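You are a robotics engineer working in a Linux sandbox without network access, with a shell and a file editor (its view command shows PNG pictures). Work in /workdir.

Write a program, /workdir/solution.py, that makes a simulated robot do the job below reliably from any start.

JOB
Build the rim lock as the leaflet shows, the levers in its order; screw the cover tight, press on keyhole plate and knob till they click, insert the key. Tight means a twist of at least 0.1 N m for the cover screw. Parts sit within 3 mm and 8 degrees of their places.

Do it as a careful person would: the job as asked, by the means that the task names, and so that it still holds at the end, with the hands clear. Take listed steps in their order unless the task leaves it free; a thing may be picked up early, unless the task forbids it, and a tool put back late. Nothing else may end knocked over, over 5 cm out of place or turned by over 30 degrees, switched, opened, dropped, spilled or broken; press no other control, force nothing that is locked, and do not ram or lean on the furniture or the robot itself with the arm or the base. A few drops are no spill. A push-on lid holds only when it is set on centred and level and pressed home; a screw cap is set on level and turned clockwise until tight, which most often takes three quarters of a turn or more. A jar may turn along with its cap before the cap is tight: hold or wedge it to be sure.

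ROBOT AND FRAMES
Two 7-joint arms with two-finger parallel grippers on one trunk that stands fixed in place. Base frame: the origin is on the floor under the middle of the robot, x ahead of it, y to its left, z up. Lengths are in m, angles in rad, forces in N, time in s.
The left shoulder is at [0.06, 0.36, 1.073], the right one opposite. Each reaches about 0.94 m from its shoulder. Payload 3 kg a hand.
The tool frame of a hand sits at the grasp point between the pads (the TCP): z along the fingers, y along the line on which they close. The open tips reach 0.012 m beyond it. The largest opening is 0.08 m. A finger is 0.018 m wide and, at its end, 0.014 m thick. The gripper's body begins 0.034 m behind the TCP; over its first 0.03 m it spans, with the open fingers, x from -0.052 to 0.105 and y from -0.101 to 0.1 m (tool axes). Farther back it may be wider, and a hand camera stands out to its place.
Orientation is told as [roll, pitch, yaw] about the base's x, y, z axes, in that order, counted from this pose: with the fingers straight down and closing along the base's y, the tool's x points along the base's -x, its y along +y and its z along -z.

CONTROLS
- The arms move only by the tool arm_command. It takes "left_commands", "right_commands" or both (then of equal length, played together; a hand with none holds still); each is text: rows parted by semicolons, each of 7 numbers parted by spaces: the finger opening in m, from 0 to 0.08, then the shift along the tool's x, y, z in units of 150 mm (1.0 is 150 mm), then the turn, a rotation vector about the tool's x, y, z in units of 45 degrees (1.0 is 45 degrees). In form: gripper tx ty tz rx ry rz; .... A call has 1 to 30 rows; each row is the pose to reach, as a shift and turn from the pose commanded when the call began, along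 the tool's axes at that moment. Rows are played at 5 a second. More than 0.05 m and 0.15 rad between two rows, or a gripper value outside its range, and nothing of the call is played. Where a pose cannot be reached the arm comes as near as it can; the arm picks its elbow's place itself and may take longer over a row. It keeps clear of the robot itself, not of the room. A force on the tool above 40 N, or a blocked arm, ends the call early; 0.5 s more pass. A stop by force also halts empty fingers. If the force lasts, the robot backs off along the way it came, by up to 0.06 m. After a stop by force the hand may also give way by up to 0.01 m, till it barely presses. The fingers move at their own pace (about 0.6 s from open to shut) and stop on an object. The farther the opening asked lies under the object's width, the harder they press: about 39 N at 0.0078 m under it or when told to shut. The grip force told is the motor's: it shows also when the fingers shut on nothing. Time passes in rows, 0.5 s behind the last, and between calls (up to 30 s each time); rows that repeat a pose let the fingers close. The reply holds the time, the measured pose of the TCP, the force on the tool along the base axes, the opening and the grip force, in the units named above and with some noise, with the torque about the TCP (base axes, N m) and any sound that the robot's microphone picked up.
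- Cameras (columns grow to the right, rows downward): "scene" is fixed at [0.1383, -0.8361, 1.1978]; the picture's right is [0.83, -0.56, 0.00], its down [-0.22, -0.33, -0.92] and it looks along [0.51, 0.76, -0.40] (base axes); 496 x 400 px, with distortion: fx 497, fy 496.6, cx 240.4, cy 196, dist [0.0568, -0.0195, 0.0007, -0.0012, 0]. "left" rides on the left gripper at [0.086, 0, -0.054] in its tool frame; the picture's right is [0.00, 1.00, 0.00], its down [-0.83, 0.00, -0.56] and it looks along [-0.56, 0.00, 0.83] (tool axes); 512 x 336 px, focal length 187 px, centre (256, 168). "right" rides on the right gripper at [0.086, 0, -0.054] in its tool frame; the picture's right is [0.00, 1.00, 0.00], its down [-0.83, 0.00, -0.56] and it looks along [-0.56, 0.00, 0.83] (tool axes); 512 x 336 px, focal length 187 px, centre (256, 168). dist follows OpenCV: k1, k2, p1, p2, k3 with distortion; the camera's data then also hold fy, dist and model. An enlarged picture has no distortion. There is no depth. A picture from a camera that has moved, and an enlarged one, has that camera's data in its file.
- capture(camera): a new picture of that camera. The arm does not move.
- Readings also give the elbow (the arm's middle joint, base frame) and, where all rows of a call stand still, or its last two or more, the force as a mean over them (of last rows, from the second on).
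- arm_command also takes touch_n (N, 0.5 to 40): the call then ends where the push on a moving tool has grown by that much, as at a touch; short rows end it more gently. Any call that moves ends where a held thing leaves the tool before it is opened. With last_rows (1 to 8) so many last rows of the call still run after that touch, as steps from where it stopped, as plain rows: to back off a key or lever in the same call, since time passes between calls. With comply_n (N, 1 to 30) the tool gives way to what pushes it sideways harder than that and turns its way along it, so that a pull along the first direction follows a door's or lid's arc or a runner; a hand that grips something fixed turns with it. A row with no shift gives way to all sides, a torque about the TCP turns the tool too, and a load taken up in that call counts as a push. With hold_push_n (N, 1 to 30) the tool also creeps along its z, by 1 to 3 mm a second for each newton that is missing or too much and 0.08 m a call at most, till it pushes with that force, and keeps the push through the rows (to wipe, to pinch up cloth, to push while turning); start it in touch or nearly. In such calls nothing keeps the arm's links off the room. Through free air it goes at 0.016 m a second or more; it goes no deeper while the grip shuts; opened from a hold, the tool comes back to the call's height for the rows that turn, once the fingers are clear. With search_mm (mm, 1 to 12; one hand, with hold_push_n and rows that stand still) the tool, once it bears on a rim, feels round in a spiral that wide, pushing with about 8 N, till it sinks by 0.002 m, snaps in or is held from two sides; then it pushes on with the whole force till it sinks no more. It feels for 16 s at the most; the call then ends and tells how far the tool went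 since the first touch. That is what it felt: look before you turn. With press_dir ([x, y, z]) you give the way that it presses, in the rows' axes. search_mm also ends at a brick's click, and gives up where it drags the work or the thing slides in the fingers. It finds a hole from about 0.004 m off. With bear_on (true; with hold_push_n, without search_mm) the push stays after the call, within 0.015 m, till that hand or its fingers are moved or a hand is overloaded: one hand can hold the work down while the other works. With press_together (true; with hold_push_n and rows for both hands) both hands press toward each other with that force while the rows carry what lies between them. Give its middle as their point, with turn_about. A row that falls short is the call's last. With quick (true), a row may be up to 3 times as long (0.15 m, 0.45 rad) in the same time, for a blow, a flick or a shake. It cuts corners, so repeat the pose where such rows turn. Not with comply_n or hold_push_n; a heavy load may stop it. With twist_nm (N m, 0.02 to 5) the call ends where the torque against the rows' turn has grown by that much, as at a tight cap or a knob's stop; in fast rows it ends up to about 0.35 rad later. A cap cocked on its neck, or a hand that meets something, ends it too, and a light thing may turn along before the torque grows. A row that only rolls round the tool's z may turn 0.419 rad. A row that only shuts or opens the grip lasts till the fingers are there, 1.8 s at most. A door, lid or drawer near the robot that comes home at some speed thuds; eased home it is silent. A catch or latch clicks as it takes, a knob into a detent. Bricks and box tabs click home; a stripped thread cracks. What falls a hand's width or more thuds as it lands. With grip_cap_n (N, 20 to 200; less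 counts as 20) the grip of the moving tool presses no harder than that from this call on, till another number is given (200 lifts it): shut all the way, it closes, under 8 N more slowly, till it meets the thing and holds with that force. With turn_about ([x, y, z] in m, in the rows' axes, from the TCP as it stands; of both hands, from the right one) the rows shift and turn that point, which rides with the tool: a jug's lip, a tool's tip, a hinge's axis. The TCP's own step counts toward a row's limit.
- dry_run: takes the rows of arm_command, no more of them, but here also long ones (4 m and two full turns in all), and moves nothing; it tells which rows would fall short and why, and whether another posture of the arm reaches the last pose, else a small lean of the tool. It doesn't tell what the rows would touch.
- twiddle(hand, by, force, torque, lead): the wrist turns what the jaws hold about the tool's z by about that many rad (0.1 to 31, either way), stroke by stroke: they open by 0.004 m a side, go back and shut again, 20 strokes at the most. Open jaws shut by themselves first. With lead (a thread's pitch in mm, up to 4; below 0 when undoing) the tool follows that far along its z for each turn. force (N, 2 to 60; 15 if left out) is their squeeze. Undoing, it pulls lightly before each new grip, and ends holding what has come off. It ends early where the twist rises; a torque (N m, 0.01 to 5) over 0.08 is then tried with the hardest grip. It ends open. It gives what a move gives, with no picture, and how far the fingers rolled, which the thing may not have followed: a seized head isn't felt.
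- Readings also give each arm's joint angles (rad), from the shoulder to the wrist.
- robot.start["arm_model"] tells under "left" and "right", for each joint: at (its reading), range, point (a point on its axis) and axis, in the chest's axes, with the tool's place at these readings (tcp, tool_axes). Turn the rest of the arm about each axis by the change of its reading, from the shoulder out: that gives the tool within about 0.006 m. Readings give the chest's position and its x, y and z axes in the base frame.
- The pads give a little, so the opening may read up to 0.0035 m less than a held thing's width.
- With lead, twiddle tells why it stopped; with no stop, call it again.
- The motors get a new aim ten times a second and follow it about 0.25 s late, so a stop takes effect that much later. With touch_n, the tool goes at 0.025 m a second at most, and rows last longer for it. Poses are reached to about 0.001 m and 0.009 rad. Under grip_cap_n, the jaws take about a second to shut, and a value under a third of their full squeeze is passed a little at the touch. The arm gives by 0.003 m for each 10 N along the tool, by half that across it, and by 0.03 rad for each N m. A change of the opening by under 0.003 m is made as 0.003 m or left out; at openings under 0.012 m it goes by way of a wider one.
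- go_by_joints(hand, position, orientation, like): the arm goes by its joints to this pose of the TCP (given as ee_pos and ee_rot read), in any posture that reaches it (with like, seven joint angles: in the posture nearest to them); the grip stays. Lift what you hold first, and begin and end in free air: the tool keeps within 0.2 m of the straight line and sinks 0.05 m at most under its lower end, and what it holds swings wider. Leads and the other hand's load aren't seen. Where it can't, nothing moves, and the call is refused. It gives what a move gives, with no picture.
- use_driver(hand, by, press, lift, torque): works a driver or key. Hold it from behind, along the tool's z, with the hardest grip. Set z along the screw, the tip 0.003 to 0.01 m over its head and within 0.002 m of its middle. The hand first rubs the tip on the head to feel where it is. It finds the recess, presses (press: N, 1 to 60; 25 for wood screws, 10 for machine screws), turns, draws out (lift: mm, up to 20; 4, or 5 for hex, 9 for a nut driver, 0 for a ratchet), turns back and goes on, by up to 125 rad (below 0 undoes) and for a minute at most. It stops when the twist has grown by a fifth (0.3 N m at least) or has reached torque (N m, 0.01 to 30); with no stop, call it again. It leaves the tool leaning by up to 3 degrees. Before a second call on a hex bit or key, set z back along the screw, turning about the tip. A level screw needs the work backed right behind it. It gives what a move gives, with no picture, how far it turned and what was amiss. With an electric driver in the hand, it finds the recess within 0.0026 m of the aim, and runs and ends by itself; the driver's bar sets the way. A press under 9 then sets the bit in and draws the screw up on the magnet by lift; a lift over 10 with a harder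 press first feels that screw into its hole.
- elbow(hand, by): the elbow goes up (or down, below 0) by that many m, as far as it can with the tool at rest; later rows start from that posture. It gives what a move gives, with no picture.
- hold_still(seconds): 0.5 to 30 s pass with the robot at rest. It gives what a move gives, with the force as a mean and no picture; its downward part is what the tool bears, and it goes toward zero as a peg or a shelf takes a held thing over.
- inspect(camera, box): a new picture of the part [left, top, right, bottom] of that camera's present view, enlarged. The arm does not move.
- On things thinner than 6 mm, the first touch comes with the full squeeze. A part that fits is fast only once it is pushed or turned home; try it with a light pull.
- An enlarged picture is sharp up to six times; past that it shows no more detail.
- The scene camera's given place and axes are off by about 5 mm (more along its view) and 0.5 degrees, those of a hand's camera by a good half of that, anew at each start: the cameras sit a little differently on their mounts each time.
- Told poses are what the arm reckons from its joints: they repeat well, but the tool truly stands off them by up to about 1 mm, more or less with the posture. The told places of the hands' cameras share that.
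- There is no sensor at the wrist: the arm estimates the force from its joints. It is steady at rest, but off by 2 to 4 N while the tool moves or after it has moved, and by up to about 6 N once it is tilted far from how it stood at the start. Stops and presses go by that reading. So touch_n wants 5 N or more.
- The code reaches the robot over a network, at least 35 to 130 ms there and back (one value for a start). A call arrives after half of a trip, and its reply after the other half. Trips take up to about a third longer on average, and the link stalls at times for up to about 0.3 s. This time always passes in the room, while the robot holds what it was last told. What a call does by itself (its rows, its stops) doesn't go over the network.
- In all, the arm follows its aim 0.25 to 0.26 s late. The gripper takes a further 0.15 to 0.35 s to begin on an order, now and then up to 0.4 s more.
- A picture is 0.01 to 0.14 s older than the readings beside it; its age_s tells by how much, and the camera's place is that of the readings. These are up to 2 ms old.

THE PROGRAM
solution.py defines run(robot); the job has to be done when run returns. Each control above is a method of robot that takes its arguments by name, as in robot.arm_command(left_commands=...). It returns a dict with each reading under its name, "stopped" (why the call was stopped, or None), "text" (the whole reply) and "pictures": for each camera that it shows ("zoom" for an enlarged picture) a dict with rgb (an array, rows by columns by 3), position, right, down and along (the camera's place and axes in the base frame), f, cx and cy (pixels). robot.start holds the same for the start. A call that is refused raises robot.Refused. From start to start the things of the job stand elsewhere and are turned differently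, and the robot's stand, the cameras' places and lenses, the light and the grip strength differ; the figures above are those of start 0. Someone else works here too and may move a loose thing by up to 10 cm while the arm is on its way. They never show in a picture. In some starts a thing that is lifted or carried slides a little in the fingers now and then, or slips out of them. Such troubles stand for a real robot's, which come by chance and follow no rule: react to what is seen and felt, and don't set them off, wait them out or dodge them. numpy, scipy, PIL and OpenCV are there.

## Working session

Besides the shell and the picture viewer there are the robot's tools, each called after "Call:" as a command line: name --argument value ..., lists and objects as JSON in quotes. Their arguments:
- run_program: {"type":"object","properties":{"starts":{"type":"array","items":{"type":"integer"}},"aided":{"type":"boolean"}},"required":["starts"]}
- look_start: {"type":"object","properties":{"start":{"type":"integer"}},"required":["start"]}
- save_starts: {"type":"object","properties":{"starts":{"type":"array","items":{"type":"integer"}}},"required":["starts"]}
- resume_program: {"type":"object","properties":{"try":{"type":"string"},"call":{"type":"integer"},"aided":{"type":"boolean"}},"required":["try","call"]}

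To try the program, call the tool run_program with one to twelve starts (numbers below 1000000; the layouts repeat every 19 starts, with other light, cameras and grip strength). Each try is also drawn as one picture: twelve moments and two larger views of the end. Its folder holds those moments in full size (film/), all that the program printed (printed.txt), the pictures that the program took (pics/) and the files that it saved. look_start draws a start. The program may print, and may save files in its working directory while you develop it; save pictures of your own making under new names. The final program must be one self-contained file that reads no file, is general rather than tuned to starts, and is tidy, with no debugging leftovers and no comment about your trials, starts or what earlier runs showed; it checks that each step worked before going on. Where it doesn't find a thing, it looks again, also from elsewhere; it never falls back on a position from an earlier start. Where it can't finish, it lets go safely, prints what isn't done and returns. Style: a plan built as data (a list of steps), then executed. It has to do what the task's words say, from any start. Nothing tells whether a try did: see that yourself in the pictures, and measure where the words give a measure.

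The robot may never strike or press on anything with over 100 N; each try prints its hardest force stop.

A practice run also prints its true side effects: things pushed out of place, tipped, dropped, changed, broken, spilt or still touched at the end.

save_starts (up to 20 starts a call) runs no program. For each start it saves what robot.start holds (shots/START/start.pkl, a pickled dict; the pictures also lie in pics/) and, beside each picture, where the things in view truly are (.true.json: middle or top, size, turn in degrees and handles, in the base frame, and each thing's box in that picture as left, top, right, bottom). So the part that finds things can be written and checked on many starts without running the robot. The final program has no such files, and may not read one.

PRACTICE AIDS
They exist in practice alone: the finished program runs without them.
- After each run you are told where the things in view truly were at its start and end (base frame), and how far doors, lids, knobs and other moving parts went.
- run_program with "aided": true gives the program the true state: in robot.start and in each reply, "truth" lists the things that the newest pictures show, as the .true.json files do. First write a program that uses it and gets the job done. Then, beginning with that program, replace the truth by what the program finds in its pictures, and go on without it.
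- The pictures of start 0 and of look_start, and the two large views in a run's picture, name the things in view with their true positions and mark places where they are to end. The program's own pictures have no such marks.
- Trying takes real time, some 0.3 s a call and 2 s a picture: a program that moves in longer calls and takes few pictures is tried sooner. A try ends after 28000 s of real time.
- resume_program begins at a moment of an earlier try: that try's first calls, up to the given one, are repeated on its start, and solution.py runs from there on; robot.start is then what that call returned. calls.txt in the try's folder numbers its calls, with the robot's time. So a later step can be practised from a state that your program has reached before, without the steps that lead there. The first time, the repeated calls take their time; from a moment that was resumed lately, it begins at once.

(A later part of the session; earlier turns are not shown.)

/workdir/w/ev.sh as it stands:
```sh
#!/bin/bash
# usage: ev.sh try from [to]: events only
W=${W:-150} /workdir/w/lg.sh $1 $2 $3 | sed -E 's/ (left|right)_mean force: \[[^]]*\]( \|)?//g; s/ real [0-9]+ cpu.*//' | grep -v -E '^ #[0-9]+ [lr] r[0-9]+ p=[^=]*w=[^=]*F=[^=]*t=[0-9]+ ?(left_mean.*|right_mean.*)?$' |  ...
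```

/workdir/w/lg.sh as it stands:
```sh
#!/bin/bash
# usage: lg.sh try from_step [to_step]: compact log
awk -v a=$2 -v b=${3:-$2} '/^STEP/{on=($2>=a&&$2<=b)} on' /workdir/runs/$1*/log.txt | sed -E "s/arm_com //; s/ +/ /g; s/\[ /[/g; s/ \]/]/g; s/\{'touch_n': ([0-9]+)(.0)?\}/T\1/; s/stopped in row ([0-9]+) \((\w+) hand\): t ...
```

```bash
cd /workdir; W=330 w/ev.sh 032_start47 17 19 | grep -v -E "stopped=" | cut -c1-330 | head -70
```

```text
STEP 17 tighten the first screw
 #550 r r6 T12 p=[698.9 -114.2 794.9] w=19.2 F=[-0.9 -0.7 -0.5] t=948 
 #551 r r11 T5 p=[698.6 -113.8 781.5] w=19.2 F=[-1.8 -2.2 0.3] t=951 TOUCH@11
 #553 hold_st r r1 {'seconds': 0.5} p=[698.1 -113.1 781.3] w=9.9 F=[-0.7 1.6 0.4] t=1018
 fit123 measure_screw screw p=[698.01 -112.82 761.33] yaw -92.2 tilt 0.5 share 0.72 n 162 d0=[-0.04 0.27 -0.33] [0.1 0.59 -0.]
 #565 r r5 T12 p=[696.9 -112.9 795.3] w=18.9 F=[-1.7 -0.8 -0.5] t=1041 
 #566 r r11 T5 p=[696.7 -113.1 781.3] w=18.9 F=[0.2 -1. 0.5] t=1044 TOUCH@11
 #568 hold_st r r1 {'seconds': 0.5} p=[697.2 -113.3 781.6] w=16.5 F=[-0.9 -0.2 0.] t=1103
 fit126 measure_screw screw p=[696.78 -112.86 759.19] yaw -92.7 tilt 0.7 share 0.79 n 178 d0=[0. 0.34 -2.69] [-0.71 0.37 0.]
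 #578 r r5 T12 p=[695.5 -113. 795.2] w=19.5 F=[-0.7 0. 1.4] t=1122 
 #579 r r11 T5 p=[695.7 -113.1 781.5] w=19.5 F=[-0.7 -0.9 1.2] t=1125 TOUCH@11
 #583 twiddle r r1 {'hand': 'right', 'by': 30.787608005179976, 'force': 60, 'torque': 0.2, 'lead': 0.05} p=[696.6 -113.3 782.3] w=15.9 F=[-0.7 -1.2 -0.8] t=1157 fingers rolled: 4.835 | strokes: 4 | stopped: the twist at the wrist rose to the torque asked for
 fit129 measure_screw screw p=[696.7 -113.69 758.29] yaw -92.9 tilt 0.8 share 0.71 n 125 d0=[0.16 0.42 -3.44] [-0.82 0.24 -0.]
 #594 r r5 T12 p=[695.2 -113.6 794.9] w=18.9 F=[-0.7 -0.6 0.9] t=1177 
 #595 r r11 T5 p=[695.6 -113.8 781.3] w=18.9 F=[-0.5 -0.4 0.9] t=1179 TOUCH@11
 #597 twiddle r r1 {'hand': 'right', 'by': 30.787608005179976, 'force': 60, 'torque': 0.2, 'lead': 0.05} p=[696.4 -112.4 782.3] w=15.9 F=[-1. 0.6 -0.7] t=1197 fingers rolled: 0.855 | strokes: 2 | stopped: the twist at the wrist rose to the torque asked for
 fit132 measure_screw screw p=[696.51 -113.39 758.23] yaw -93.3 tilt 0.4 share 0.72 n 145 d0=[-0.27 0.32 -3.06] [-0.49 -0.27 -0.]
STEP 18 fit the second screw
 #608 r r11 T12 p=[601.4 -217.9 801.7] w=30.0 F=[-1.5 -0.1 -0.9] t=1217 
 fit133 check screw p=[604.18 -216.65 747.29] yaw -90.3 tilt 0.1 share 0.94 n 90 d0=[-0.79 2.15 -0.02] [-0. 0.02 0.]
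 #611 r r10 T7 p=[604.1 -216.6 772.2] w=22.8 F=[-1. 0.1 -0.8] t=1221 TOUCH@10
 #614 r r3 T12 p=[703.5 0.5 798.7] w=9.3 F=[-0.2 -1.1 -0.1] t=1226 
 fit136 in_hand screw p=[703.49 -1.73 775.09] yaw 146.7 tilt 0.6 share 0.85 n 123 d0=[-0.64 2.18 1.69] [0.9 0.26 -0.]
 #626 r r6 T7 p=[703.6 2.3 787.4] w=9.3 F=[-0.5 -0.9 0.2] t=1242 TOUCH@6
 #632 r r4 T5 p=[703.7 2.3 787.3] w=9.3 F=[-0.7 -0.6 0.2] t=1248 TOUCH@4
 fit139 sits screw p=[703.75 0.74 764.14] yaw 146.7 tilt 0.1 share 0.82 n 191 d0=[-0.61 0.23 -0.1] [0.2 -0.07 0.]
STEP 19 tighten the second screw
 #642 r r6 T12 p=[703.1 0.8 795.] w=19.5 F=[-0.3 -1.7 0.9] t=1263 
 #643 r r11 T5 p=[703.2 0.8 781.3] w=19.5 F=[-1. -1.6 1.2] t=1266 TOUCH@11
 #645 twiddle r r1 {'hand': 'right', 'by': 30.787608005179976, 'force': 60, 'torque': 0.2, 'lead': 0.05} p=[704.7 0.9 783.3] w=17.4 F=[-1.1 0.2 0.2] t=1333 fingers rolled: 18.151 | strokes: 7
 fit142 measure_screw screw p=[704.46 2.16 761.6] yaw -93.8 tilt 0.6 share 0.77 n 173 d0=[-0.1 0.01 -0.28] [0.18 0.65 -0.]
 #656 r r5 T12 p=[702.8 2.1 793.8] w=17.4 F=[0.5 0.5 -0.3] t=1354 
 #657 r r11 T5 p=[702.9 2. 781.2] w=17.4 F=[-0.3 -0.2 0.6] t=1356 TOUCH@10
 #660 twiddle r r1 {'hand': 'right', 'by': 30.787608005179976, 'force': 60, 'torque': 0.2, 'lead': 0.05} p=[703.2 1.6 781.3] w=17.4 F=[-2.4 -0.4 -1.4] t=1425 fingers rolled: 18.151 | strokes: 7
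 fit145 measure_screw screw p=[702.9 2.38 758.49] yaw -93.2 tilt 0.7 share 0.71 n 140 d0=[-0.22 -0.01 -3.04] [0.46 0.66 -0.]
 #671 r r5 T12 p=[702. 2. 795.4] w=17.4 F=[-0.6 -0.9 0.9] t=1446 
 #672 r r11 T5 p=[702.6 1.8 781.3] w=17.4 F=[0.5 -0.1 0.1] t=1449 TOUCH@11
 #675 twiddle r r1 {'hand': 'right', 'by': 30.787608005179976, 'force': 60, 'torque': 0.2, 'lead': 0.05} p=[702.9 1.4 782.6] w=16.8 F=[-1.9 0.8 -0.9] t=1469 fingers rolled: 1.92 | strokes: 3 | stopped: the twist at the wrist rose to the torque asked for
 fit148 measure_screw screw p=[702.52 1.63 758.15] yaw -93.1 tilt 0.8 share 0.80 n 141 d0=[-0.47 -0.4 -3.22] [-0.84 0.53 0.]
 #685 r r5 T12 p=[702.3 0.5 794.9] w=19.8 F=[-0.9 0. 0.7] t=1488 
 #686 r r11 T5 p=[702.3 0.5 781.4] w=19.8 F=[-1.4 -0.9 1.5] t=1490 TOUCH@11
 #690 twiddle r r1 {'hand': 'right', 'by': 30.787608005179976, 'force': 60, 'torque': 0.2, 'lead': 0.05} p=[702.1 0. 782.2] w=16.8 F=[0.1 0.6 -0.4] t=1509 fingers rolled: 0.663 | strokes: 2 | stopped: the twist at the wrist rose to the torque asked for
 fit151 measure_screw screw p=[703.75 0.94 757.98] yaw -93.2 tilt 0.5 share 0.71 n 125 d0=[0.17 -0.04 -3.43] [-0.28 -0.4 0.]
```

```bash
cd /workdir; for s in 36 37 38 40 41 42 43 44 45 47; do echo "== $s"; grep -E "^STEP 1[6-9]|twiddle|hold_st|measure_screw|TRUE cover screw|TRUE rim" runs/032_start$s/log.txt | awk '/STEP 16/{on=1} on' | sed -E "s/\{'hand.*0.05\} //; s/ +/ /g; s/real.*//; s/r rows=1 //; s/fingers rolled/roll/; s/stopped: the twist at the wrist//; s/ yaw.*share/ sh/; s/ n [0-9]+ d0.*//" | cut -c1-170; done | head -190
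```

```text
== 36
STEP 16 fit the first screw 
STEP 17 tighten the first screw 
 #587 hold_st {'seconds': 0.5} p=[ 708.3 -150.3 781.6] w=9.9 F=[-1.3 -0.6 -0.8] t=999 left_mean force: [-0.32, 0.02, -2.56] | right_mean force: [-1.65, -0.65, -0.83] | st
 fit151 measure_screw screw p=[ 707.5 -150.6 761.86] sh 0.65
 #602 twiddle p=[ 708.6 -149.5 781.6] w=17.7 F=[-1.6 -0.3 -1.1] t=1091 left_mean force: [0.96, 0.34, -1.5] | right_mean force: [-1.45, -0.09, -1.05] | stops so far: 1, th
 fit154 measure_screw screw p=[ 706.87 -151.75 757.99] sh 0.91
 #617 twiddle p=[ 707.2 -150.6 782.5] w=17.2 F=[-1.4 0.2 0.2] t=1178 left_mean force: [1.2, -1.46, -1.96] | right_mean force: [-1.49, 0.23, 0.16] | stops so far: 1, the h
 fit157 measure_screw screw p=[ 706.03 -150.5 758.61] sh 0.72
 #633 twiddle p=[ 707.6 -151.5 782.8] w=17.2 F=[-1.8 -0.4 -1.1] t=1275 left_mean force: [-0.19, -0.43, -1.32] | right_mean force: [-2.47, -0.64, -0.9] | stops so far: 1, 
 fit160 measure_screw screw p=[ 705.69 -150.98 758.16] sh 0.60
 #649 twiddle p=[ 705.7 -150.8 783.1] w=17.2 F=[-1.1 0.7 0.3] t=1364 left_mean force: [1.8, -1.53, -2.34] | right_mean force: [-1.09, 0.81, -0.04] | stops so far: 1, the 
 fit163 measure_screw screw p=[ 704.71 -150.11 758.48] sh 0.58
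 #664 twiddle p=[ 705.8 -150.5 782.9] w=17.2 F=[-2.4 0.3 -1.4] t=1452 left_mean force: [0.48, -0.09, -1.16] | right_mean force: [-3.24, 0.25, -1.44] | stops so far: 1, th
 fit166 measure_screw screw p=[ 704.07 -149.3 758.61] sh 0.64
 #679 twiddle p=[ 705. -148.5 782.7] w=17.2 F=[-3.1 1. -1. ] t=1539 left_mean force: [-1.03, 0.92, -1.15] | right_mean force: [-3.16, 1.04, -1.02] | stops so far: 1, the 
 fit169 measure_screw screw p=[ 703.57 -149.37 758.55] sh 0.61
 #693 twiddle p=[ 704.4 -148.2 782.8] w=17.2 F=[-2.1 1.4 -1.4] t=1626 left_mean force: [1.0, -0.61, -3.36] | right_mean force: [-2.15, 0.94, -1.29] | stops so far: 1, the
END 22:37:19 {'arm_command': 1779, 'inspect': 256, 'capture': 10, 'hold_still': 10, 'twiddle': 2117}
== 37
STEP 16 fit the first screw 
STEP 17 tighten the first screw 
 #676 twiddle p=[ 711.2 -126.4 782.2] w=17.5 F=[ 0.2 -0.1 1.4] t=1196 left_mean force: [-0.07, -1.34, 0.02] | right_mean force: [0.11, -0.09, 0.63] | stops so far: 1, the
 fit258 measure_screw screw p=[ 711.59 -127.72 760.69] sh 0.76
 #692 hold_st {'seconds': 0.5} p=[ 711.2 -127.3 781.6] w=9.4 F=[-0.5 1. 0.5] t=1287 left_mean force: [0.26, 0.81, 0.47] | right_mean force: [-0.53, 1.06, 0.38] | stops so
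 fit261 measure_screw screw p=[ 710.84 -126.81 757.75] sh 0.73
 #706 twiddle p=[ 708.4 -127.1 782.5] w=17.0 F=[ 0.6 -0.5 2. ] t=1371 left_mean force: [-0.52, -0.13, 0.47] | right_mean force: [0.54, -0.57, 1.92] | stops so far: 1, the
STEP 18 fit the second screw 
END 22:16:57 {'arm_command': 1900, 'inspect': 264, 'capture': 17, 'twiddle': 716, 'hold_still': 11}
== 38
STEP 16 fit the first screw 
STEP 17 tighten the first screw 
 #547 twiddle p=[ 723.2 -154. 782.7] w=17.9 F=[-0.4 -0.4 0. ] t=988 left_mean force: [-0.26, -0.58, 2.7] | right_mean force: [-0.27, -0.48, -0.69] | roll: 18.326 | stroke
 fit163 measure_screw screw p=[ 722.01 -154.18 761.41] sh 0.77
 #563 twiddle p=[ 723.4 -154. 781.8] w=16.3 F=[-0.3 -0.3 0.6] t=1082 left_mean force: [-2.14, -1.4, 0.66] | right_mean force: [-0.38, -0.18, 0.58] | roll: 18.326 | stroke
 fit166 measure_screw screw p=[ 722.57 -153.86 758.58] sh 0.77
 #579 twiddle p=[ 721.9 -154.6 783.4] w=17.1 F=[ 0. -1.7 -0.3] t=1172 left_mean force: [-0.14, -0.47, 0.65] | right_mean force: [0.44, -1.4, -0.24] | roll: 15.184 | strok
 fit169 measure_screw screw p=[ 721.7 -154.59 758.3 ] sh 0.70
 #594 twiddle p=[ 721.7 -155.2 783.4] w=16.3 F=[ 0.6 -1.1 1. ] t=1263 left_mean force: [-0.52, -0.57, 1.26] | right_mean force: [0.41, -1.22, 0.95] | roll: 15.184 | strok
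 fit172 measure_screw screw p=[ 720.99 -154.43 758.35] sh 0.73
 #608 twiddle p=[ 720.6 -152.9 783.4] w=16.3 F=[-0.1 -1.3 1.3] t=1352 left_mean force: [-1.71, -0.87, 1.33] | right_mean force: [0.24, -1.09, 0.97] | roll: 15.184 | strok
 fit175 measure_screw screw p=[ 720.75 -154.04 758.36] sh 0.70
 #622 twiddle p=[ 721. -154.5 782.7] w=16.3 F=[-0.4 -0.4 -0.9] t=1443 left_mean force: [-2.07, 0.15, 0.36] | right_mean force: [0.22, -0.08, -0.85] | roll: 15.184 | strok
 fit178 measure_screw screw p=[ 720.63 -153.88 758.71] sh 0.73
 #636 twiddle p=[ 720.9 -153.5 783.6] w=16.7 F=[ 0.7 0.1 -0.4] t=1543 left_mean force: [-1.74, 0.29, 0.86] | right_mean force: [0.73, 0.15, -0.36] | roll: 15.324 | stroke
 fit181 measure_screw screw p=[ 720.41 -153.76 758.19] sh 0.66
 #649 twiddle p=[ 720.6 -153.7 782.7] w=17.1 F=[ 0. -0.7 0.3] t=1626 left_mean force: [-1.61, -0.99, 0.67] | right_mean force: [0.03, -0.72, 0.18] | roll: 11.275 | stroke
END 22:39:00 {'arm_command': 1752, 'inspect': 227, 'capture': 7, 'twiddle': 2782}
== 40
STEP 16 fit the first screw 
STEP 17 tighten the first screw 
 #539 twiddle p=[ 727.9 -156.5 783.1] w=17.4 F=[-0.3 1.1 -0.6] t=967 left_mean force: [2.19, 0.13, -0.62] | right_mean force: [-0.33, 0.95, -1.35] | stops so far: 1, the 
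 fit145 measure_screw screw p=[ 726.8 -155.82 761.12] sh 0.73
 #553 hold_st {'seconds': 0.5} p=[ 725.9 -156. 781.6] w=9.6 F=[-1.1 0. 1.6] t=1057 left_mean force: [2.78, 0.92, -0.09] | right_mean force: [-0.38, 0.2, 0.72] | stops so 
 fit148 measure_screw screw p=[ 725.11 -155.41 758.56] sh 0.69
 #569 twiddle p=[ 725.6 -155.8 782.9] w=17.0 F=[0.8 0.4 1. ] t=1153 left_mean force: [1.77, -0.53, -0.43] | right_mean force: [0.85, 0.25, 1.09] | stops so far: 1, the ha
 fit151 measure_screw screw p=[ 725.2 -156.09 758.3 ] sh 0.68
 #582 twiddle p=[ 725.2 -156.4 782.5] w=17.0 F=[1.3 0.8 0.3] t=1243 left_mean force: [0.02, 0.67, -0.28] | right_mean force: [1.48, 1.02, 0.33] | stops so far: 1, the har
 fit154 measure_screw screw p=[ 724.82 -155.52 758.38] sh 0.71
STEP 18 fit the second screw 
STEP 19 tighten the second screw 
 #629 twiddle p=[706.3 -44.6 782.3] w=17.7 F=[0.3 0.1 0.4] t=1379 left_mean force: [0.8, 1.26, -0.13] | right_mean force: [0.37, 0.34, -0.41] | stops so far: 1, the harde
 fit164 measure_screw screw p=[705.57 -43.89 761.34] sh 0.77
 #643 twiddle p=[706.2 -44. 781.7] w=17.4 F=[-0.1 0.4 0.5] t=1470 left_mean force: [0.59, 1.19, 0.55] | right_mean force: [-0.15, 0.24, 0.6] | stops so far: 1, the hardes
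 fit167 measure_screw screw p=[705.33 -43.4 758.48] sh 0.63
 #658 twiddle p=[705.7 -43.9 782.9] w=17.0 F=[-0.2 0.8 0.7] t=1556 left_mean force: [0.29, -0.04, -0.87] | right_mean force: [-0.37, 0.88, 0.53] | stops so far: 1, the ha
END 22:37:39 {'arm_command': 1857, 'inspect': 231, 'capture': 9, 'twiddle': 2142, 'hold_still': 12}
== 41
STEP 16 fit the first screw 
STEP 17 tighten the first screw 
 #592 twiddle p=[ 710. -144.8 782.4] w=17.7 F=[-0.6 1.2 -1.8] t=1030 left_mean force: [-0.28, -0.87, 0.28] | right_mean force: [-0.61, 1.53, -1.86] | stops so far: 1, the
 fit174 measure_screw screw p=[ 708.85 -143.82 761.16] sh 0.76
 #608 hold_st {'seconds': 0.5} p=[ 709.3 -144.5 781.2] w=9.6 F=[-2.6 0.3 -1.7] t=1122 left_mean force: [0.36, 0.7, 1.16] | right_mean force: [-2.4, 0.59, -1.66] | stops s
 fit177 measure_screw screw p=[ 707.96 -144.06 758.63] sh 0.72
 #623 twiddle p=[ 707.6 -142.2 783.8] w=16.8 F=[-0.6 -0.2 -1.7] t=1221 left_mean force: [0.93, -1.42, 0.83] | right_mean force: [-0.76, -0.02, -1.66] | stops so far: 1, t
 fit180 measure_screw screw p=[ 707.16 -142.61 758.05] sh 0.69
 #636 twiddle p=[ 707.2 -143.4 782.6] w=17.1 F=[ 0. 1.3 -2.6] t=1310 left_mean force: [2.0, 1.2, -1.69] | right_mean force: [0.02, 1.52, -2.56] | stops so far: 1, the har
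 fit183 measure_screw screw p=[ 706.4 -141.42 758.33] sh 0.70
 #652 twiddle p=[ 706.6 -141.3 782.8] w=17.1 F=[-1.5 1. -1.8] t=1397 left_mean force: [-1.0, 0.48, 1.84] | right_mean force: [-1.59, 0.84, -1.94] | stops so far: 1, the h
 fit186 measure_screw screw p=[ 705.69 -141.23 758.16] sh 0.70
 #666 twiddle p=[ 705.4 -142.7 784. ] w=16.2 F=[-1.9 0.6 -1.2] t=1481 left_mean force: [0.68, -2.19, -0.43] | right_mean force: [-1.13, 0.32, -1.46] | stops so far: 1, th
 fit189 measure_screw screw p=[ 704.64 -140.69 758.21] sh 0.71
 #682 twiddle p=[ 704.7 -141.1 783.2] w=16.5 F=[-0.4 -0.7 -0.8] t=1570 left_mean force: [-1.93, 0.78, -1.61] | right_mean force: [-0.29, -0.73, -0.78] | stops so far: 1, 
 fit192 measure_screw screw p=[ 703.48 -139.37 758.02] sh 0.71
 #696 twiddle p=[ 703.6 -140.3 782.3] w=16.5 F=[-0.2 -0.1 -1.1] t=1656 left_mean force: [-0.06, 1.3, -1.34] | right_mean force: [-0.28, -0.06, -1.15] | stops so far: 1, t
END 22:39:15 {'arm_command': 1773, 'inspect': 240, 'capture': 9, 'twiddle': 2250, 'hold_still': 13}
== 42
STEP 16 fit the first screw 
STEP 17 tighten the first screw 
 #608 twiddle p=[ 729.6 -144.6 780.7] w=17.8 F=[ 0.9 0.9 -0.2] t=1142 left_mean force: [2.1, 0.43, 0.79] | right_mean force: [1.69, 1.08, -1.01] | roll: 18.326 | strokes:
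 fit157 measure_screw screw p=[ 730.42 -143.73 760.33] sh 0.79
 #622 twiddle p=[ 730.9 -145. 782.3] w=17.1 F=[ 2.6 2.1 -1. ] t=1234 left_mean force: [0.13, -0.38, -2.51] | right_mean force: [2.42, 2.0, -1.19] | roll: 18.326 | strokes
 fit160 measure_screw screw p=[ 730.68 -144.09 757.75] sh 0.75
 #636 twiddle p=[ 730.1 -144. 783.2] w=17.0 F=[ 1.5 1. -0.1] t=1319 left_mean force: [0.58, -1.47, 1.07] | right_mean force: [2.36, 0.84, -0.52] | roll: 15.184 | strokes:
 fit163 measure_screw screw p=[ 730.42 -143.86 757.42] sh 0.71
 #651 twiddle p=[ 730.4 -145.1 787.2] w=17.0 F=[ 0.1 2.2 -0.7] t=1428 left_mean force: [1.08, -1.32, -0.15] | right_mean force: [0.06, 1.94, -0.67] | roll: 13.142 | strok
 fit166 measure_screw screw p=[ 729.76 -144.73 757.27] sh 0.71
 #666 twiddle p=[ 729.6 -143.4 783.1] w=17.0 F=[ 0.7 2.1 -0.6] t=1522 left_mean force: [2.36, 0.54, 1.15] | right_mean force: [1.1, 2.1, -0.73] | roll: 15.202 | strokes: 
 fit169 measure_screw screw p=[ 729.83 -143.27 757.48] sh 0.67
 #680 twiddle p=[ 728.5 -145.1 781.6] w=17.1 F=[1.8 1.3 0. ] t=1614 left_mean force: [-0.14, -0.28, 0.15] | right_mean force: [1.61, 1.38, -0.45] | roll: 9.756 | strokes:
 fit172 measure_screw screw p=[ 729.3 -145.34 757.29] sh 0.75
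 #693 twiddle p=[ 729.3 -145.3 784.6] w=0.0 F=[2.1 2.8 1. ] t=1713 left_mean force: [0.35, -1.17, -0.88] | right_mean force: [2.0, 3.08, 0.99] | roll: 13.003 | strokes: 7
END 22:36:29 {'arm_command': 1972, 'inspect': 283, 'capture': 11, 'twiddle': 2330}
== 43
STEP 16 fit the first screw 
STEP 17 tighten the first screw 
 #602 twiddle p=[ 720.8 -152. 781.5] w=17.7 F=[ 1.8 -0.2 -1.7] t=1199 left_mean force: [1.7, 1.43, -1.87] | right_mean force: [1.64, -0.26, -1.7] | stops so far: 2, the h
 fit183 measure_screw screw p=[ 722.02 -151.83 761.5 ] sh 0.72
 #616 twiddle p=[ 719.5 -151.8 781.4] w=17.4 F=[ 2.2 0.7 -0.6] t=1289 left_mean force: [0.23, 1.7, -1.8] | right_mean force: [1.96, 0.81, -0.57] | stops so far: 2, the ha
 fit186 measure_screw screw p=[ 721.2 -150.94 758.8 ] sh 0.69
 #632 twiddle p=[ 720.9 -151.8 782.4] w=17.1 F=[ 1.8 1. -1.3] t=1377 left_mean force: [-0.53, 2.32, 0.14] | right_mean force: [0.72, 0.47, -0.71] | stops so far: 2, the h
 fit189 measure_screw screw p=[ 721.49 -151.32 758.25] sh 0.70
 #648 twiddle p=[ 719.7 -151.7 782.6] w=17.1 F=[ 2.2 0.6 -2.1] t=1468 left_mean force: [-0.63, 2.15, -1.62] | right_mean force: [2.3, 0.56, -2.06] | stops so far: 2, the 
 fit192 measure_screw screw p=[ 721.44 -151.55 758.53] sh 0.67
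 #663 twiddle p=[ 720.2 -152.3 782.9] w=17.1 F=[ 1.5 0.4 -0.5] t=1554 left_mean force: [1.38, 2.55, -1.66] | right_mean force: [0.93, 0.28, -0.59] | stops so far: 2, the 
 fit195 measure_screw screw p=[ 721.75 -151.49 758.24] sh 0.68
 #677 twiddle p=[ 719.3 -152.6 782.7] w=16.5 F=[ 2.5 0.5 -0.6] t=1640 left_mean force: [0.37, 3.01, -0.8] | right_mean force: [2.45, 0.52, -0.66] | stops so far: 2, the h
 fit198 measure_screw screw p=[ 720.84 -151.32 758.57] sh 0.69
 #691 twiddle p=[ 719.9 -152.3 782.7] w=16.5 F=[ 2.8 0.8 -0.5] t=1726 left_mean force: [0.74, 1.69, -1.61] | right_mean force: [2.77, 0.71, -0.52] | stops so far: 2, the 
 fit201 measure_screw screw p=[ 721.41 -151.3 758.48] sh 0.69
END 22:35:35 {'arm_command': 1993, 'inspect': 242, 'capture': 6, 'twiddle': 2336}
== 44
STEP 16 fit the first screw 
STEP 17 tighten the first screw 
 #507 twiddle p=[ 708.6 -122.9 782.2] w=17.6 F=[-0.8 0.1 -0.9] t=923 left_mean force: [0.43, 0.13, 0.37] | right_mean force: [-1.16, -0.07, -1.6] | roll: 18.326 | strokes
 fit110 measure_screw screw p=[ 707.06 -122.43 761.61] sh 0.79
 #522 twiddle p=[ 707.7 -123. 781.2] w=16.5 F=[ 0. 2.5 -1. ] t=1016 left_mean force: [0.85, 0.1, -0.91] | right_mean force: [0.02, 2.62, -1.06] | roll: 18.326 | strokes: 
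 fit113 measure_screw screw p=[ 706.43 -122.03 758.4 ] sh 0.78
 #537 twiddle p=[ 706.5 -122.6 782.4] w=16.9 F=[ 0.1 1.1 -1.4] t=1101 left_mean force: [-0.1, 1.06, -1.05] | right_mean force: [-0.07, 1.01, -1.5] | roll: 8.604 | strokes
 fit116 measure_screw screw p=[ 706.16 -121.66 758.33] sh 0.67
 #551 twiddle p=[ 707.3 -124.1 782.5] w=16.1 F=[ 0.8 0.2 -0.9] t=1186 left_mean force: [-0.83, 1.75, -1.27] | right_mean force: [0.89, 0.09, -0.77] | roll: 11.292 | strok
 fit119 measure_screw screw p=[ 705.97 -123.45 757.96] sh 0.71
STEP 18 fit the second screw 
STEP 19 tighten the second screw 
 #662 twiddle p=[728.9 -12.5 781.7] w=17.9 F=[ 0. -0.1 -0.4] t=1437 left_mean force: [0.21, 1.53, 0.2] | right_mean force: [0.04, -0.16, -0.55] | roll: 18.151 | strokes: 
 fit241 measure_screw screw p=[727.9 -12.44 760.5 ] sh 0.78
 #677 twiddle p=[728.8 -13. 782.3] w=16.7 F=[0.9 0.4 0.1] t=1530 left_mean force: [0.32, 0.64, -0.78] | right_mean force: [0.59, 0.49, -0.79] | roll: 18.326 | strokes: 7
 fit244 measure_screw screw p=[727.49 -12.08 757.92] sh 0.75
 #691 twiddle p=[729.1 -12.3 782.4] w=16.1 F=[ 0.1 0. -0.3] t=1627 left_mean force: [0.08, 1.63, -1.61] | right_mean force: [0.27, -0.17, -0.51] | roll: 18.326 | strokes:
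END 22:36:59 {'arm_command': 1955, 'inspect': 258, 'capture': 7, 'twiddle': 2483}
== 45
STEP 16 fit the first screw 
STEP 17 tighten the first screw 
 #557 twiddle p=[ 707.3 -139.5 782. ] w=17.5 F=[ 0. -1.5 -0.7] t=988 left_mean force: [1.83, -0.59, 0.77] | right_mean force: [0.07, -1.52, -0.64] | stops so far: 1, the 
 fit131 measure_screw screw p=[ 707.24 -138.17 761.06] sh 0.74
 #571 hold_st {'seconds': 0.5} p=[ 706.6 -138.9 781.1] w=9.5 F=[-2.4 -0.8 0.7] t=1074 left_mean force: [1.0, -0.16, -0.11] | right_mean force: [-1.37, -0.28, 0.02] | stop
 fit134 measure_screw screw p=[ 707.04 -139.05 758.51] sh 0.76
 #586 twiddle p=[ 706. -139. 782.1] w=17.1 F=[-1.6 -0.7 -1. ] t=1157 left_mean force: [0.29, -0.59, 0.27] | right_mean force: [-1.64, -0.81, -0.98] | stops so far: 1, the
 fit137 measure_screw screw p=[ 706.25 -137.71 757.87] sh 0.76
 #602 twiddle p=[ 705.7 -138.3 782.4] w=15.7 F=[-1.9 -0.8 -0.8] t=1244 left_mean force: [1.1, -0.22, 0.42] | right_mean force: [-1.8, -0.82, -0.67] | stops so far: 1, the
 fit140 measure_screw screw p=[ 706.03 -137.34 757.44] sh 0.69
 #617 twiddle p=[ 705.2 -138.1 782.2] w=15.7 F=[-0.3 -0.9 0.5] t=1338 left_mean force: [1.31, -0.78, 0.0] | right_mean force: [-0.28, -0.87, 0.55] | stops so far: 1, the 
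 fit143 measure_screw screw p=[ 705.25 -137.31 757.51] sh 0.74
 #633 twiddle p=[ 704.6 -138.1 782.4] w=16.1 F=[-2.7 -0.8 0.7] t=1434 left_mean force: [1.82, 0.3, 0.66] | right_mean force: [-2.94, -0.91, 0.69] | stops so far: 1, the h
 fit146 measure_screw screw p=[ 704.39 -136.78 757.64] sh 0.68
 #647 twiddle p=[ 704. -137.6 782.2] w=16.1 F=[-1.5 -0.2 1.1] t=1530 left_mean force: [2.68, -0.16, -0.72] | right_mean force: [-1.43, -0.13, 1.04] | stops so far: 1, the
 fit149 measure_screw screw p=[ 703.91 -136.1 757.68] sh 0.70
 #661 twiddle p=[ 703.7 -136. 782.2] w=16.1 F=[-1.5 -0.8 0.1] t=1626 left_mean force: [-0.11, 1.04, 0.07] | right_mean force: [-1.5, -0.75, 0.14] | stops so far: 1, the h
END 22:37:17 {'arm_command': 1702, 'inspect': 227, 'capture': 5, 'twiddle': 2269, 'hold_still': 12}
== 47
STEP 16 fit the first screw 
STEP 17 tighten the first screw 
 #553 hold_st {'seconds': 0.5} p=[ 698.1 -113.1 781.3] w=9.9 F=[-0.7 1.6 0.4] t=1018 left_mean force: [0.01, 0.34, 0.72] | right_mean force: [-0.86, 1.77, 0.46]
 fit123 measure_screw screw p=[ 698.01 -112.82 761.33] sh 0.72
 #568 hold_st {'seconds': 0.5} p=[ 697.2 -113.3 781.6] w=16.5 F=[-0.9 -0.2 0. ] t=1103 left_mean force: [1.48, 0.51, 0.07] | right_mean force: [-0.83, -0.28, 0.09]
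 fit126 measure_screw screw p=[ 696.78 -112.86 759.19] sh 0.79
 #583 twiddle p=[ 696.6 -113.3 782.3] w=15.9 F=[-0.7 -1.2 -0.8] t=1157 left_mean force: [1.97, 1.44, -0.14] | right_mean force: [-0.71, -1.16, -0.85] | roll: 4.835 | stro
 fit129 measure_screw screw p=[ 696.7 -113.69 758.29] sh 0.71
 #597 twiddle p=[ 696.4 -112.4 782.3] w=15.9 F=[-1. 0.6 -0.7] t=1197 left_mean force: [1.64, 0.83, 0.71] | right_mean force: [-1.07, 0.62, -0.72] | roll: 0.855 | strokes:
 fit132 measure_screw screw p=[ 696.51 -113.39 758.23] sh 0.72
STEP 18 fit the second screw 
STEP 19 tighten the second screw 
 #645 twiddle p=[704.7 0.9 783.3] w=17.4 F=[-1.1 0.2 0.2] t=1333 left_mean force: [1.76, 0.2, 0.18] | right_mean force: [-1.27, 0.24, -0.25] | roll: 18.151 | strokes: 7
 fit142 measure_screw screw p=[704.46 2.16 761.6 ] sh 0.77
 #660 twiddle p=[703.2 1.6 781.3] w=17.4 F=[-2.4 -0.4 -1.4] t=1425 left_mean force: [1.22, 1.49, 0.98] | right_mean force: [-2.37, -0.29, -1.47] | roll: 18.151 | strokes:
 fit145 measure_screw screw p=[702.9 2.38 758.49] sh 0.71
 #675 twiddle p=[702.9 1.4 782.6] w=16.8 F=[-1.9 0.8 -0.9] t=1469 left_mean force: [0.92, 0.93, 0.56] | right_mean force: [-1.93, 0.88, -0.91] | roll: 1.92 | strokes: 3 |
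 fit148 measure_screw screw p=[702.52 1.63 758.15] sh 0.80
 #690 twiddle p=[702.1 0. 782.2] w=16.8 F=[ 0.1 0.6 -0.4] t=1509 left_mean force: [1.52, -0.04, 0.22] | right_mean force: [0.09, 0.54, -0.41] | roll: 0.663 | strokes: 2 |
 fit151 measure_screw screw p=[703.75 0.94 757.98] sh 0.71
STEP 20 fit the spindle 
STEP 21 fit the keyhole plate 
END 22:35:45 {'arm_command': 2124, 'inspect': 262, 'capture': 4, 'hold_still': 24, 'twiddle': 1255}
```

```bash
cd /workdir; grep -n -i -E "twiddle" runs/032_start47/calls.txt | head; grep -n -i "twiddle" runs/032_start36/calls.txt | head -3; ls runs/032_start47 | grep -v -E "^(fit|state)"; for r in 025 026 029; do echo $r; grep -h -E "twiddle" runs/${r}_start0/log.txt | cut -c1-420; done;  grep -h twiddle runs/031_start2[45789]/log.txt | sed -E "s/ +/ /g" | cut -c1-400 | head -30
```

```text
583:583 1157.3 s twiddle
597:597 1196.8 s twiddle
645:645 1332.9 s twiddle
660:660 1425.0 s twiddle
675:675 1468.7 s twiddle
690:690 1509.3 s twiddle
602:602 1090.8 s twiddle
617:617 1177.5 s twiddle
633:633 1275.3 s twiddle
calls.txt
film
film.png
log.txt
pics
printed.txt
solution.py
025
026
  #173 twiddle r rows=1 {'hand': 'right', 'by': 30.787608005179976, 'force': 15, 'torque': 0.2, 'lead': 0.05} p=[ 723.7 -152.   781.2] w=17.8 F=[-0.3  0.2 -0.4]  fingers rolled: 15.184 | strokes: 8
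  #174 twiddle r rows=1 {'hand': 'right', 'by': 30.787608005179976, 'force': 15, 'torque': 0.2, 'lead': 0.05} p=[ 723.2 -152.5  781.2] w=17.8 F=[-0.3 -0.5  0.4]  fingers rolled: 15.708 | strokes: 6
  #175 twiddle r rows=1 {'hand': 'right', 'by': 30.787608005179976, 'force': 15, 'torque': 0.2, 'lead': 0.05} p=[ 722.5 -152.2  782.9] w=17.1 F=[-1.1 -0.6 -0.8]  fingers rolled: 10.908 | strokes: 9
029
 #641 twiddle r rows=1 {'hand': 'right', 'by': 30.787608005179976, 'force': 15, 'torque': 0.2, 'lead': 0.05} p=[ 720.9 -151.2 781. ] w=16.7 F=[ 0.7 -1.5 0.4] t=1026 left_mean force: [-2.52, -1.31, 2.66] | right_mean force: [0.55, -1.3, 0.46] | fingers rolled: 2.251 | strokes: 3 | stopped: the twist at the wrist rose to the torque asked for
 #653 twiddle r rows=1 {'hand': 'right', 'by': 30.787608005179976, 'force': 15, 'torque': 0.2, 'lead': 0.05} p=[ 720.3 -151.3 781.3] w=17.7 F=[ 0.3 -2.3 2.1] t=1110 left_mean force: [-1.97, 0.14, 2.69] | right_mean force: [0.25, -1.94, 1.66] | fingers rolled: 11.03 | strokes: 9
 #665 twiddle r rows=1 {'hand': 'right', 'by': 30.787608005179976, 'force': 15, 'torque': 0.2, 'lead': 0.05} p=[ 720.4 -151.5 781.1] w=18.0 F=[ 1.1 -1.5 -0.4] t=1184 left_mean force: [-1.43, -0.08, 2.69] | right_mean force: [1.26, -1.46, -0.61] | fingers rolled: 15.01 | strokes: 7
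 #677 twiddle r rows=1 {'hand': 'right', 'by': 30.787608005179976, 'force': 15, 'torque': 0.2, 'lead': 0.05} p=[ 719.4 -151.3 782. ] w=16.7 F=[ 2.4 -2.2 0.2] t=1261 left_mean force: [-2.53, -0.14, 1.9] | right_mean force: [2.28, -1.99, 0.22] | fingers rolled: 9.146 | strokes: 7 | stopped: it turns too hard, or the strokes slip, at about 0.19 N m
STEP 18 fit the second screw real 3109 cpu 88 {'arm_command': 1401, 'inspect': 198, 'capture': 5, 'twiddle': 1382}
STEP 19 tighten the second screw real 3184 cpu 91 {'arm_command': 1462, 'inspect': 209, 'capture': 5, 'twiddle': 1382}
 #711 twiddle r rows=1 {'hand': 'right', 'by': 30.787608005179976, 'force': 15, 'torque': 0.2, 'lead': 0.05} p=[728.4 -37.9 781.2] w=16.7 F=[ 1.4 -1. 2.9] t=1322 left_mean force: [-1.5, 0.97, 3.04] | right_mean force: [1.41, -1.05, 2.61] | fingers rolled: 1.658 | strokes: 3 | stopped: the twist at the wrist rose to the torque asked for
 #722 twiddle r rows=1 {'hand': 'right', 'by': 30.787608005179976, 'force': 15, 'torque': 0.2, 'lead': 0.05} p=[728.2 -38.1 781.2] w=17.0 F=[ 1. -0.9 0.7] t=1398 left_mean force: [-1.02, 0.34, 3.2] | right_mean force: [0.96, -0.95, 0.7] | fingers rolled: 18.151 | strokes: 7
 #734 twiddle r rows=1 {'hand': 'right', 'by': 30.787608005179976, 'force': 15, 'torque': 0.2, 'lead': 0.05} p=[728. -37.9 781.2] w=17.7 F=[ 0.7 -1.4 2.2] t=1478 left_mean force: [-1.51, 0.75, 3.54] | right_mean force: [0.71, -1.25, 2.02] | fingers rolled: 18.151 | strokes: 7
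 #746 twiddle r rows=1 {'hand': 'right', 'by': 30.787608005179976, 'force': 15, 'torque': 0.2, 'lead': 0.05} p=[727.4 -37.6 782.2] w=17.7 F=[-0.4 -2. 0.4] t=1565 left_mean force: [-1.93, 2.02, 3.19] | right_mean force: [-0.48, -1.65, 0.31] | fingers rolled: 18.151 | strokes: 7
 #758 twiddle r rows=1 {'hand': 'right', 'by': 30.787608005179976, 'force': 15, 'torque': 0.2, 'lead': 0.05} p=[726.7 -38.1 782.4] w=17.7 F=[ 0.9 -0.8 0.6] t=1647 left_mean force: [-1.8, 0.91, 2.92] | right_mean force: [0.9, -0.88, 0.75] | fingers rolled: 18.151 | strokes: 7
 #770 twiddle r rows=1 {'hand': 'right', 'by': 30.787608005179976, 'force': 15, 'torque': 0.2, 'lead': 0.05} p=[727.3 -37.6 782.3] w=17.4 F=[ 0.5 -1.3 0.4] t=1730 left_mean force: [-1.91, -0.11, 2.51] | right_mean force: [0.6, -1.46, 0.58] | fingers rolled: 18.151 | strokes: 7
 #782 twiddle r rows=1 {'hand': 'right', 'by': 30.787608005179976, 'force': 15, 'torque': 0.2, 'lead': 0.05} p=[726. -37.6 782.3] w=17.4 F=[-0.8 -1.2 0.9] t=1813 left_mean force: [-2.49, 0.77, 1.94] | right_mean force: [-0.66, -1.1, 1.06] | fingers rolled: 18.151 | strokes: 7
 #794 twiddle r rows=1 {'hand': 'right', 'by': 30.787608005179976, 'force': 15, 'torque': 0.2, 'lead': 0.05} p=[725.8 -39.7 782.4] w=17.4 F=[ 0.4 -0.7 -0.5] t=1898 left_mean force: [-2.9, -0.72, 2.24] | right_mean force: [0.37, -0.6, -0.4] | fingers rolled: 18.151 | strokes: 7
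 #806 twiddle r rows=1 {'hand': 'right', 'by': 30.787608005179976, 'force': 15, 'torque': 0.2, 'lead': 0.05} p=[725.8 -38.6 782.6] w=17.4 F=[-0.4 -1.8 0.7] t=1983 left_mean force: [-2.73, 0.74, 2.15] | right_mean force: [-0.41, -1.83, 0.89] | fingers rolled: 18.151 | strokes: 7
 #818 twiddle r rows=1 {'hand': 'right', 'by': 30.787608005179976, 'force': 15, 'torque': 0.2, 'lead': 0.05} p=[725.8 -39.1 782.4] w=17.4 F=[-0.2 -1.3 1.4] t=2069 left_mean force: [-3.25, 0.97, 1.76] | right_mean force: [-0.23, -1.35, 1.23] | fingers rolled: 18.151 | strokes: 7
 #830 twiddle r rows=1 {'hand': 'right', 'by': 30.787608005179976, 'force': 15, 'torque': 0.2, 'lead': 0.05} p=[725.1 -39.8 782.5] w=17.4 F=[ 1. -0.1 0.7] t=2152 left_mean force: [-2.07, 0.13, 2.63] | right_mean force: [0.79, -0.22, 0.43] | fingers rolled: 18.151 | strokes: 7
 #842 twiddle r rows=1 {'hand': 'right', 'by': 30.787608005179976, 'force': 15, 'torque': 0.2, 'lead': 0.05} p=[725.7 -38.5 782.2] w=16.4 F=[-1. -2.3 -0.8] t=2240 left_mean force: [-1.8, 1.19, 2.59] | right_mean force: [-0.78, -2.37, -0.94] | fingers rolled: 18.326 | strokes: 7
 #854 twiddle r rows=1 {'hand': 'right', 'by': 30.787608005179976, 'force': 15, 'torque': 0.2, 'lead': 0.05} p=[725.5 -37.6 782.2] w=16.4 F=[-1. -0.6 1.6] t=2324 left_mean force: [-1.95, 0.32, 2.79] | right_mean force: [-1.27, -0.9, 1.48] | fingers rolled: 18.151 | strokes: 7
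 #866 twiddle r rows=1 {'hand': 'right', 'by': 30.787608005179976, 'force': 15, 'torque': 0.2, 'lead': 0.05} p=[725. -37.9 782.7] w=16.4 F=[-0.8 -1.2 -0.3] t=2409 left_mean force: [-3.94, 0.6, 2.36] | right_mean force: [-0.32, -1.64, -0.16] | fingers rolled: 18.151 | strokes: 7
 #878 twiddle r rows=1 {'hand': 'right', 'by': 30.787608005179976, 'force': 15, 'torque': 0.2, 'lead': 0.05} p=[724.9 -37.7 782.3] w=17.4 F=[ 0.1 -2.1 1.4] t=2492 left_mean force: [-3.7, 0.87, 2.11] | right_mean force: [0.9, -1.6, 1.1] | fingers rolled: 18.151 | strokes: 7
 #890 twiddle r rows=1 {'hand': 'right', 'by': 30.787608005179976, 'force': 15, 'torque': 0.2, 'lead': 0.05} p=[725.2 -38.6 782.6] w=17.4 F=[ 0. -0.4 0.5] t=2575 left_mean force: [-2.89, 0.93, 3.39] | right_mean force: [-0.42, -0.79, 0.29] | fingers rolled: 18.151 | strokes: 7
 #902 twiddle r rows=1 {'hand': 'right', 'by': 30.787608005179976, 'force': 15, 'torque': 0.2, 'lead': 0.05} p=[724.5 -38.6 782.3] w=17.4 F=[ 0. -1.9 2.4] t=2659 left_mean force: [-3.43, 0.67, 3.75] | right_mean force: [0.19, -1.77, 2.3] | fingers rolled: 18.151 | strokes: 7
 #914 twiddle r rows=1 {'hand': 'right', 'by': 30.787608005179976, 'force': 15, 'torque': 0.2, 'lead': 0.05} p=[724.4 -38.6 782.5] w=17.0 F=[ 1.8 -1.7 1.6] t=2742 left_mean force: [-2.92, 0.64, 3.09] | right_mean force: [1.79, -1.56, 1.56] | fingers rolled: 18.151 | strokes: 7
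 #926 twiddle r rows=1 {'hand': 'right', 'by': 30.787608005179976, 'force': 15, 'torque': 0.2, 'lead': 0.05} p=[725.5 -38.3 781.6] w=17.4 F=[-0.5 -1.1 1.5] t=2829 left_mean force: [-2.47, 0.28, 2.05] | right_mean force: [-1.04, -1.58, 1.17] | fingers rolled: 18.151 | strokes: 7
 #938 twiddle r rows=1 {'hand': 'right', 'by': 30.787608005179976, 'force': 15, 'torque': 0.2, 'lead': 0.05} p=[725.2 -38.3 781.6] w=17.7 F=[-1.2 -1.7 0.6] t=2917 left_mean force: [-1.08, 0.45, 2.67] | right_mean force: [-1.29, -1.57, 0.55] | fingers rolled: 18.151 | strokes: 7
 #950 twiddle r rows=1 {'hand': 'right', 'by': 30.787608005179976, 'force': 15, 'torque': 0.2, 'lead': 0.05} p=[723.7 -37.8 782.2] w=17.4 F=[0.3 0.5 2.4] t=3003 left_mean force: [-2.4, 0.71, 2.53] | right_mean force: [0.4, 0.36, 2.42] | fingers rolled: 18.326 | strokes: 7
 #962 twiddle r rows=1 {'hand': 'right', 'by': 30.787608005179976, 'force': 15, 'torque': 0.2, 'lead': 0.05} p=[723.2 -38.4 781.6] w=16.7 F=[-0.2 -1.2 -0.8] t=3089 left_mean force: [-1.72, 1.82, 3.42] | right_mean force: [-0.19, -1.35, -0.48] | fingers rolled: 18.326 | strokes: 7
 #974 twiddle r rows=1 {'hand': 'right', 'by': 30.787608005179976, 'force': 15, 'torque': 0.2, 'lead': 0.05} p=[724.5 -39. 782.6] w=17.0 F=[-0.1 0.4 0.4] t=3176 left_mean force: [-2.88, 0.52, 2.31] | right_mean force: [-0.54, -0.35, 0.92] | fingers rolled: 18.151 | strokes: 7
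 #986 twiddle r rows=1 {'hand': 'right', 'by': 30.787608005179976, 'force': 15, 'torque': 0.2, 'lead': 0.05} p=[723.1 -38.2 782.3] w=17.0 F=[0.5 0.5 0.2] t=3228 left_mean force: [-2.95, 0.26, 2.11] | right_mean force: [0.59, 0.29, 0.29] | fingers rolled: 3.334 | strokes: 5 | stopped: the twist at the wrist rose to the torque asked for
```

```bash
cd /workdir; wc -l src/*.py; ls; ls w | head -100
```

```text
   264 src/a_geometry.py
   364 src/b_models.py
   236 src/c_vision.py
   227 src/d_arm.py
   238 src/e_bench.py
   241 src/f_lookout.py
   534 src/g_locksmith.py
    55 src/h_plan.py
  2159 total
build.py
dev.py
pics
runs
shots
solution.py
src
start0
w
big.py
case.pkl
dev.py
ed.py
ev.sh
explore_007.py
fing.pkl
fits.py
geo_old.py
leafposes.pkl
lg.sh
lib0.py
m_case.py
m_case0.py
m_fing.py
m_left.png
m_left.py
m_right.png
m_right.py
m_scene.png
mod.py
montage.py
ortho.py
refit.py
reg.py
src_v1
src_v2
src_v3
src_v4
st.py
t1.py
t_find.py
t_fit.py
t_gap.py
t_helix.py
t_knob.py
t_leaf.py
t_leafpose.py
t_palm.py
t_plan.py
t_plan4.py
t_plan5.py
t_prof.py
t_spr.py
t_spring.py
t_spring2.py
t_spring3.py
t_spring4.py
t_stat.py
t_sweep.py
t_top4.py
t_top5.py
tune.py
v.png
v2.png
x_cfg.py
x_dev.py
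x_fine.py
x_late.py
x_palm.py
x_screw.py
x_survey.py
x_t1.py
```

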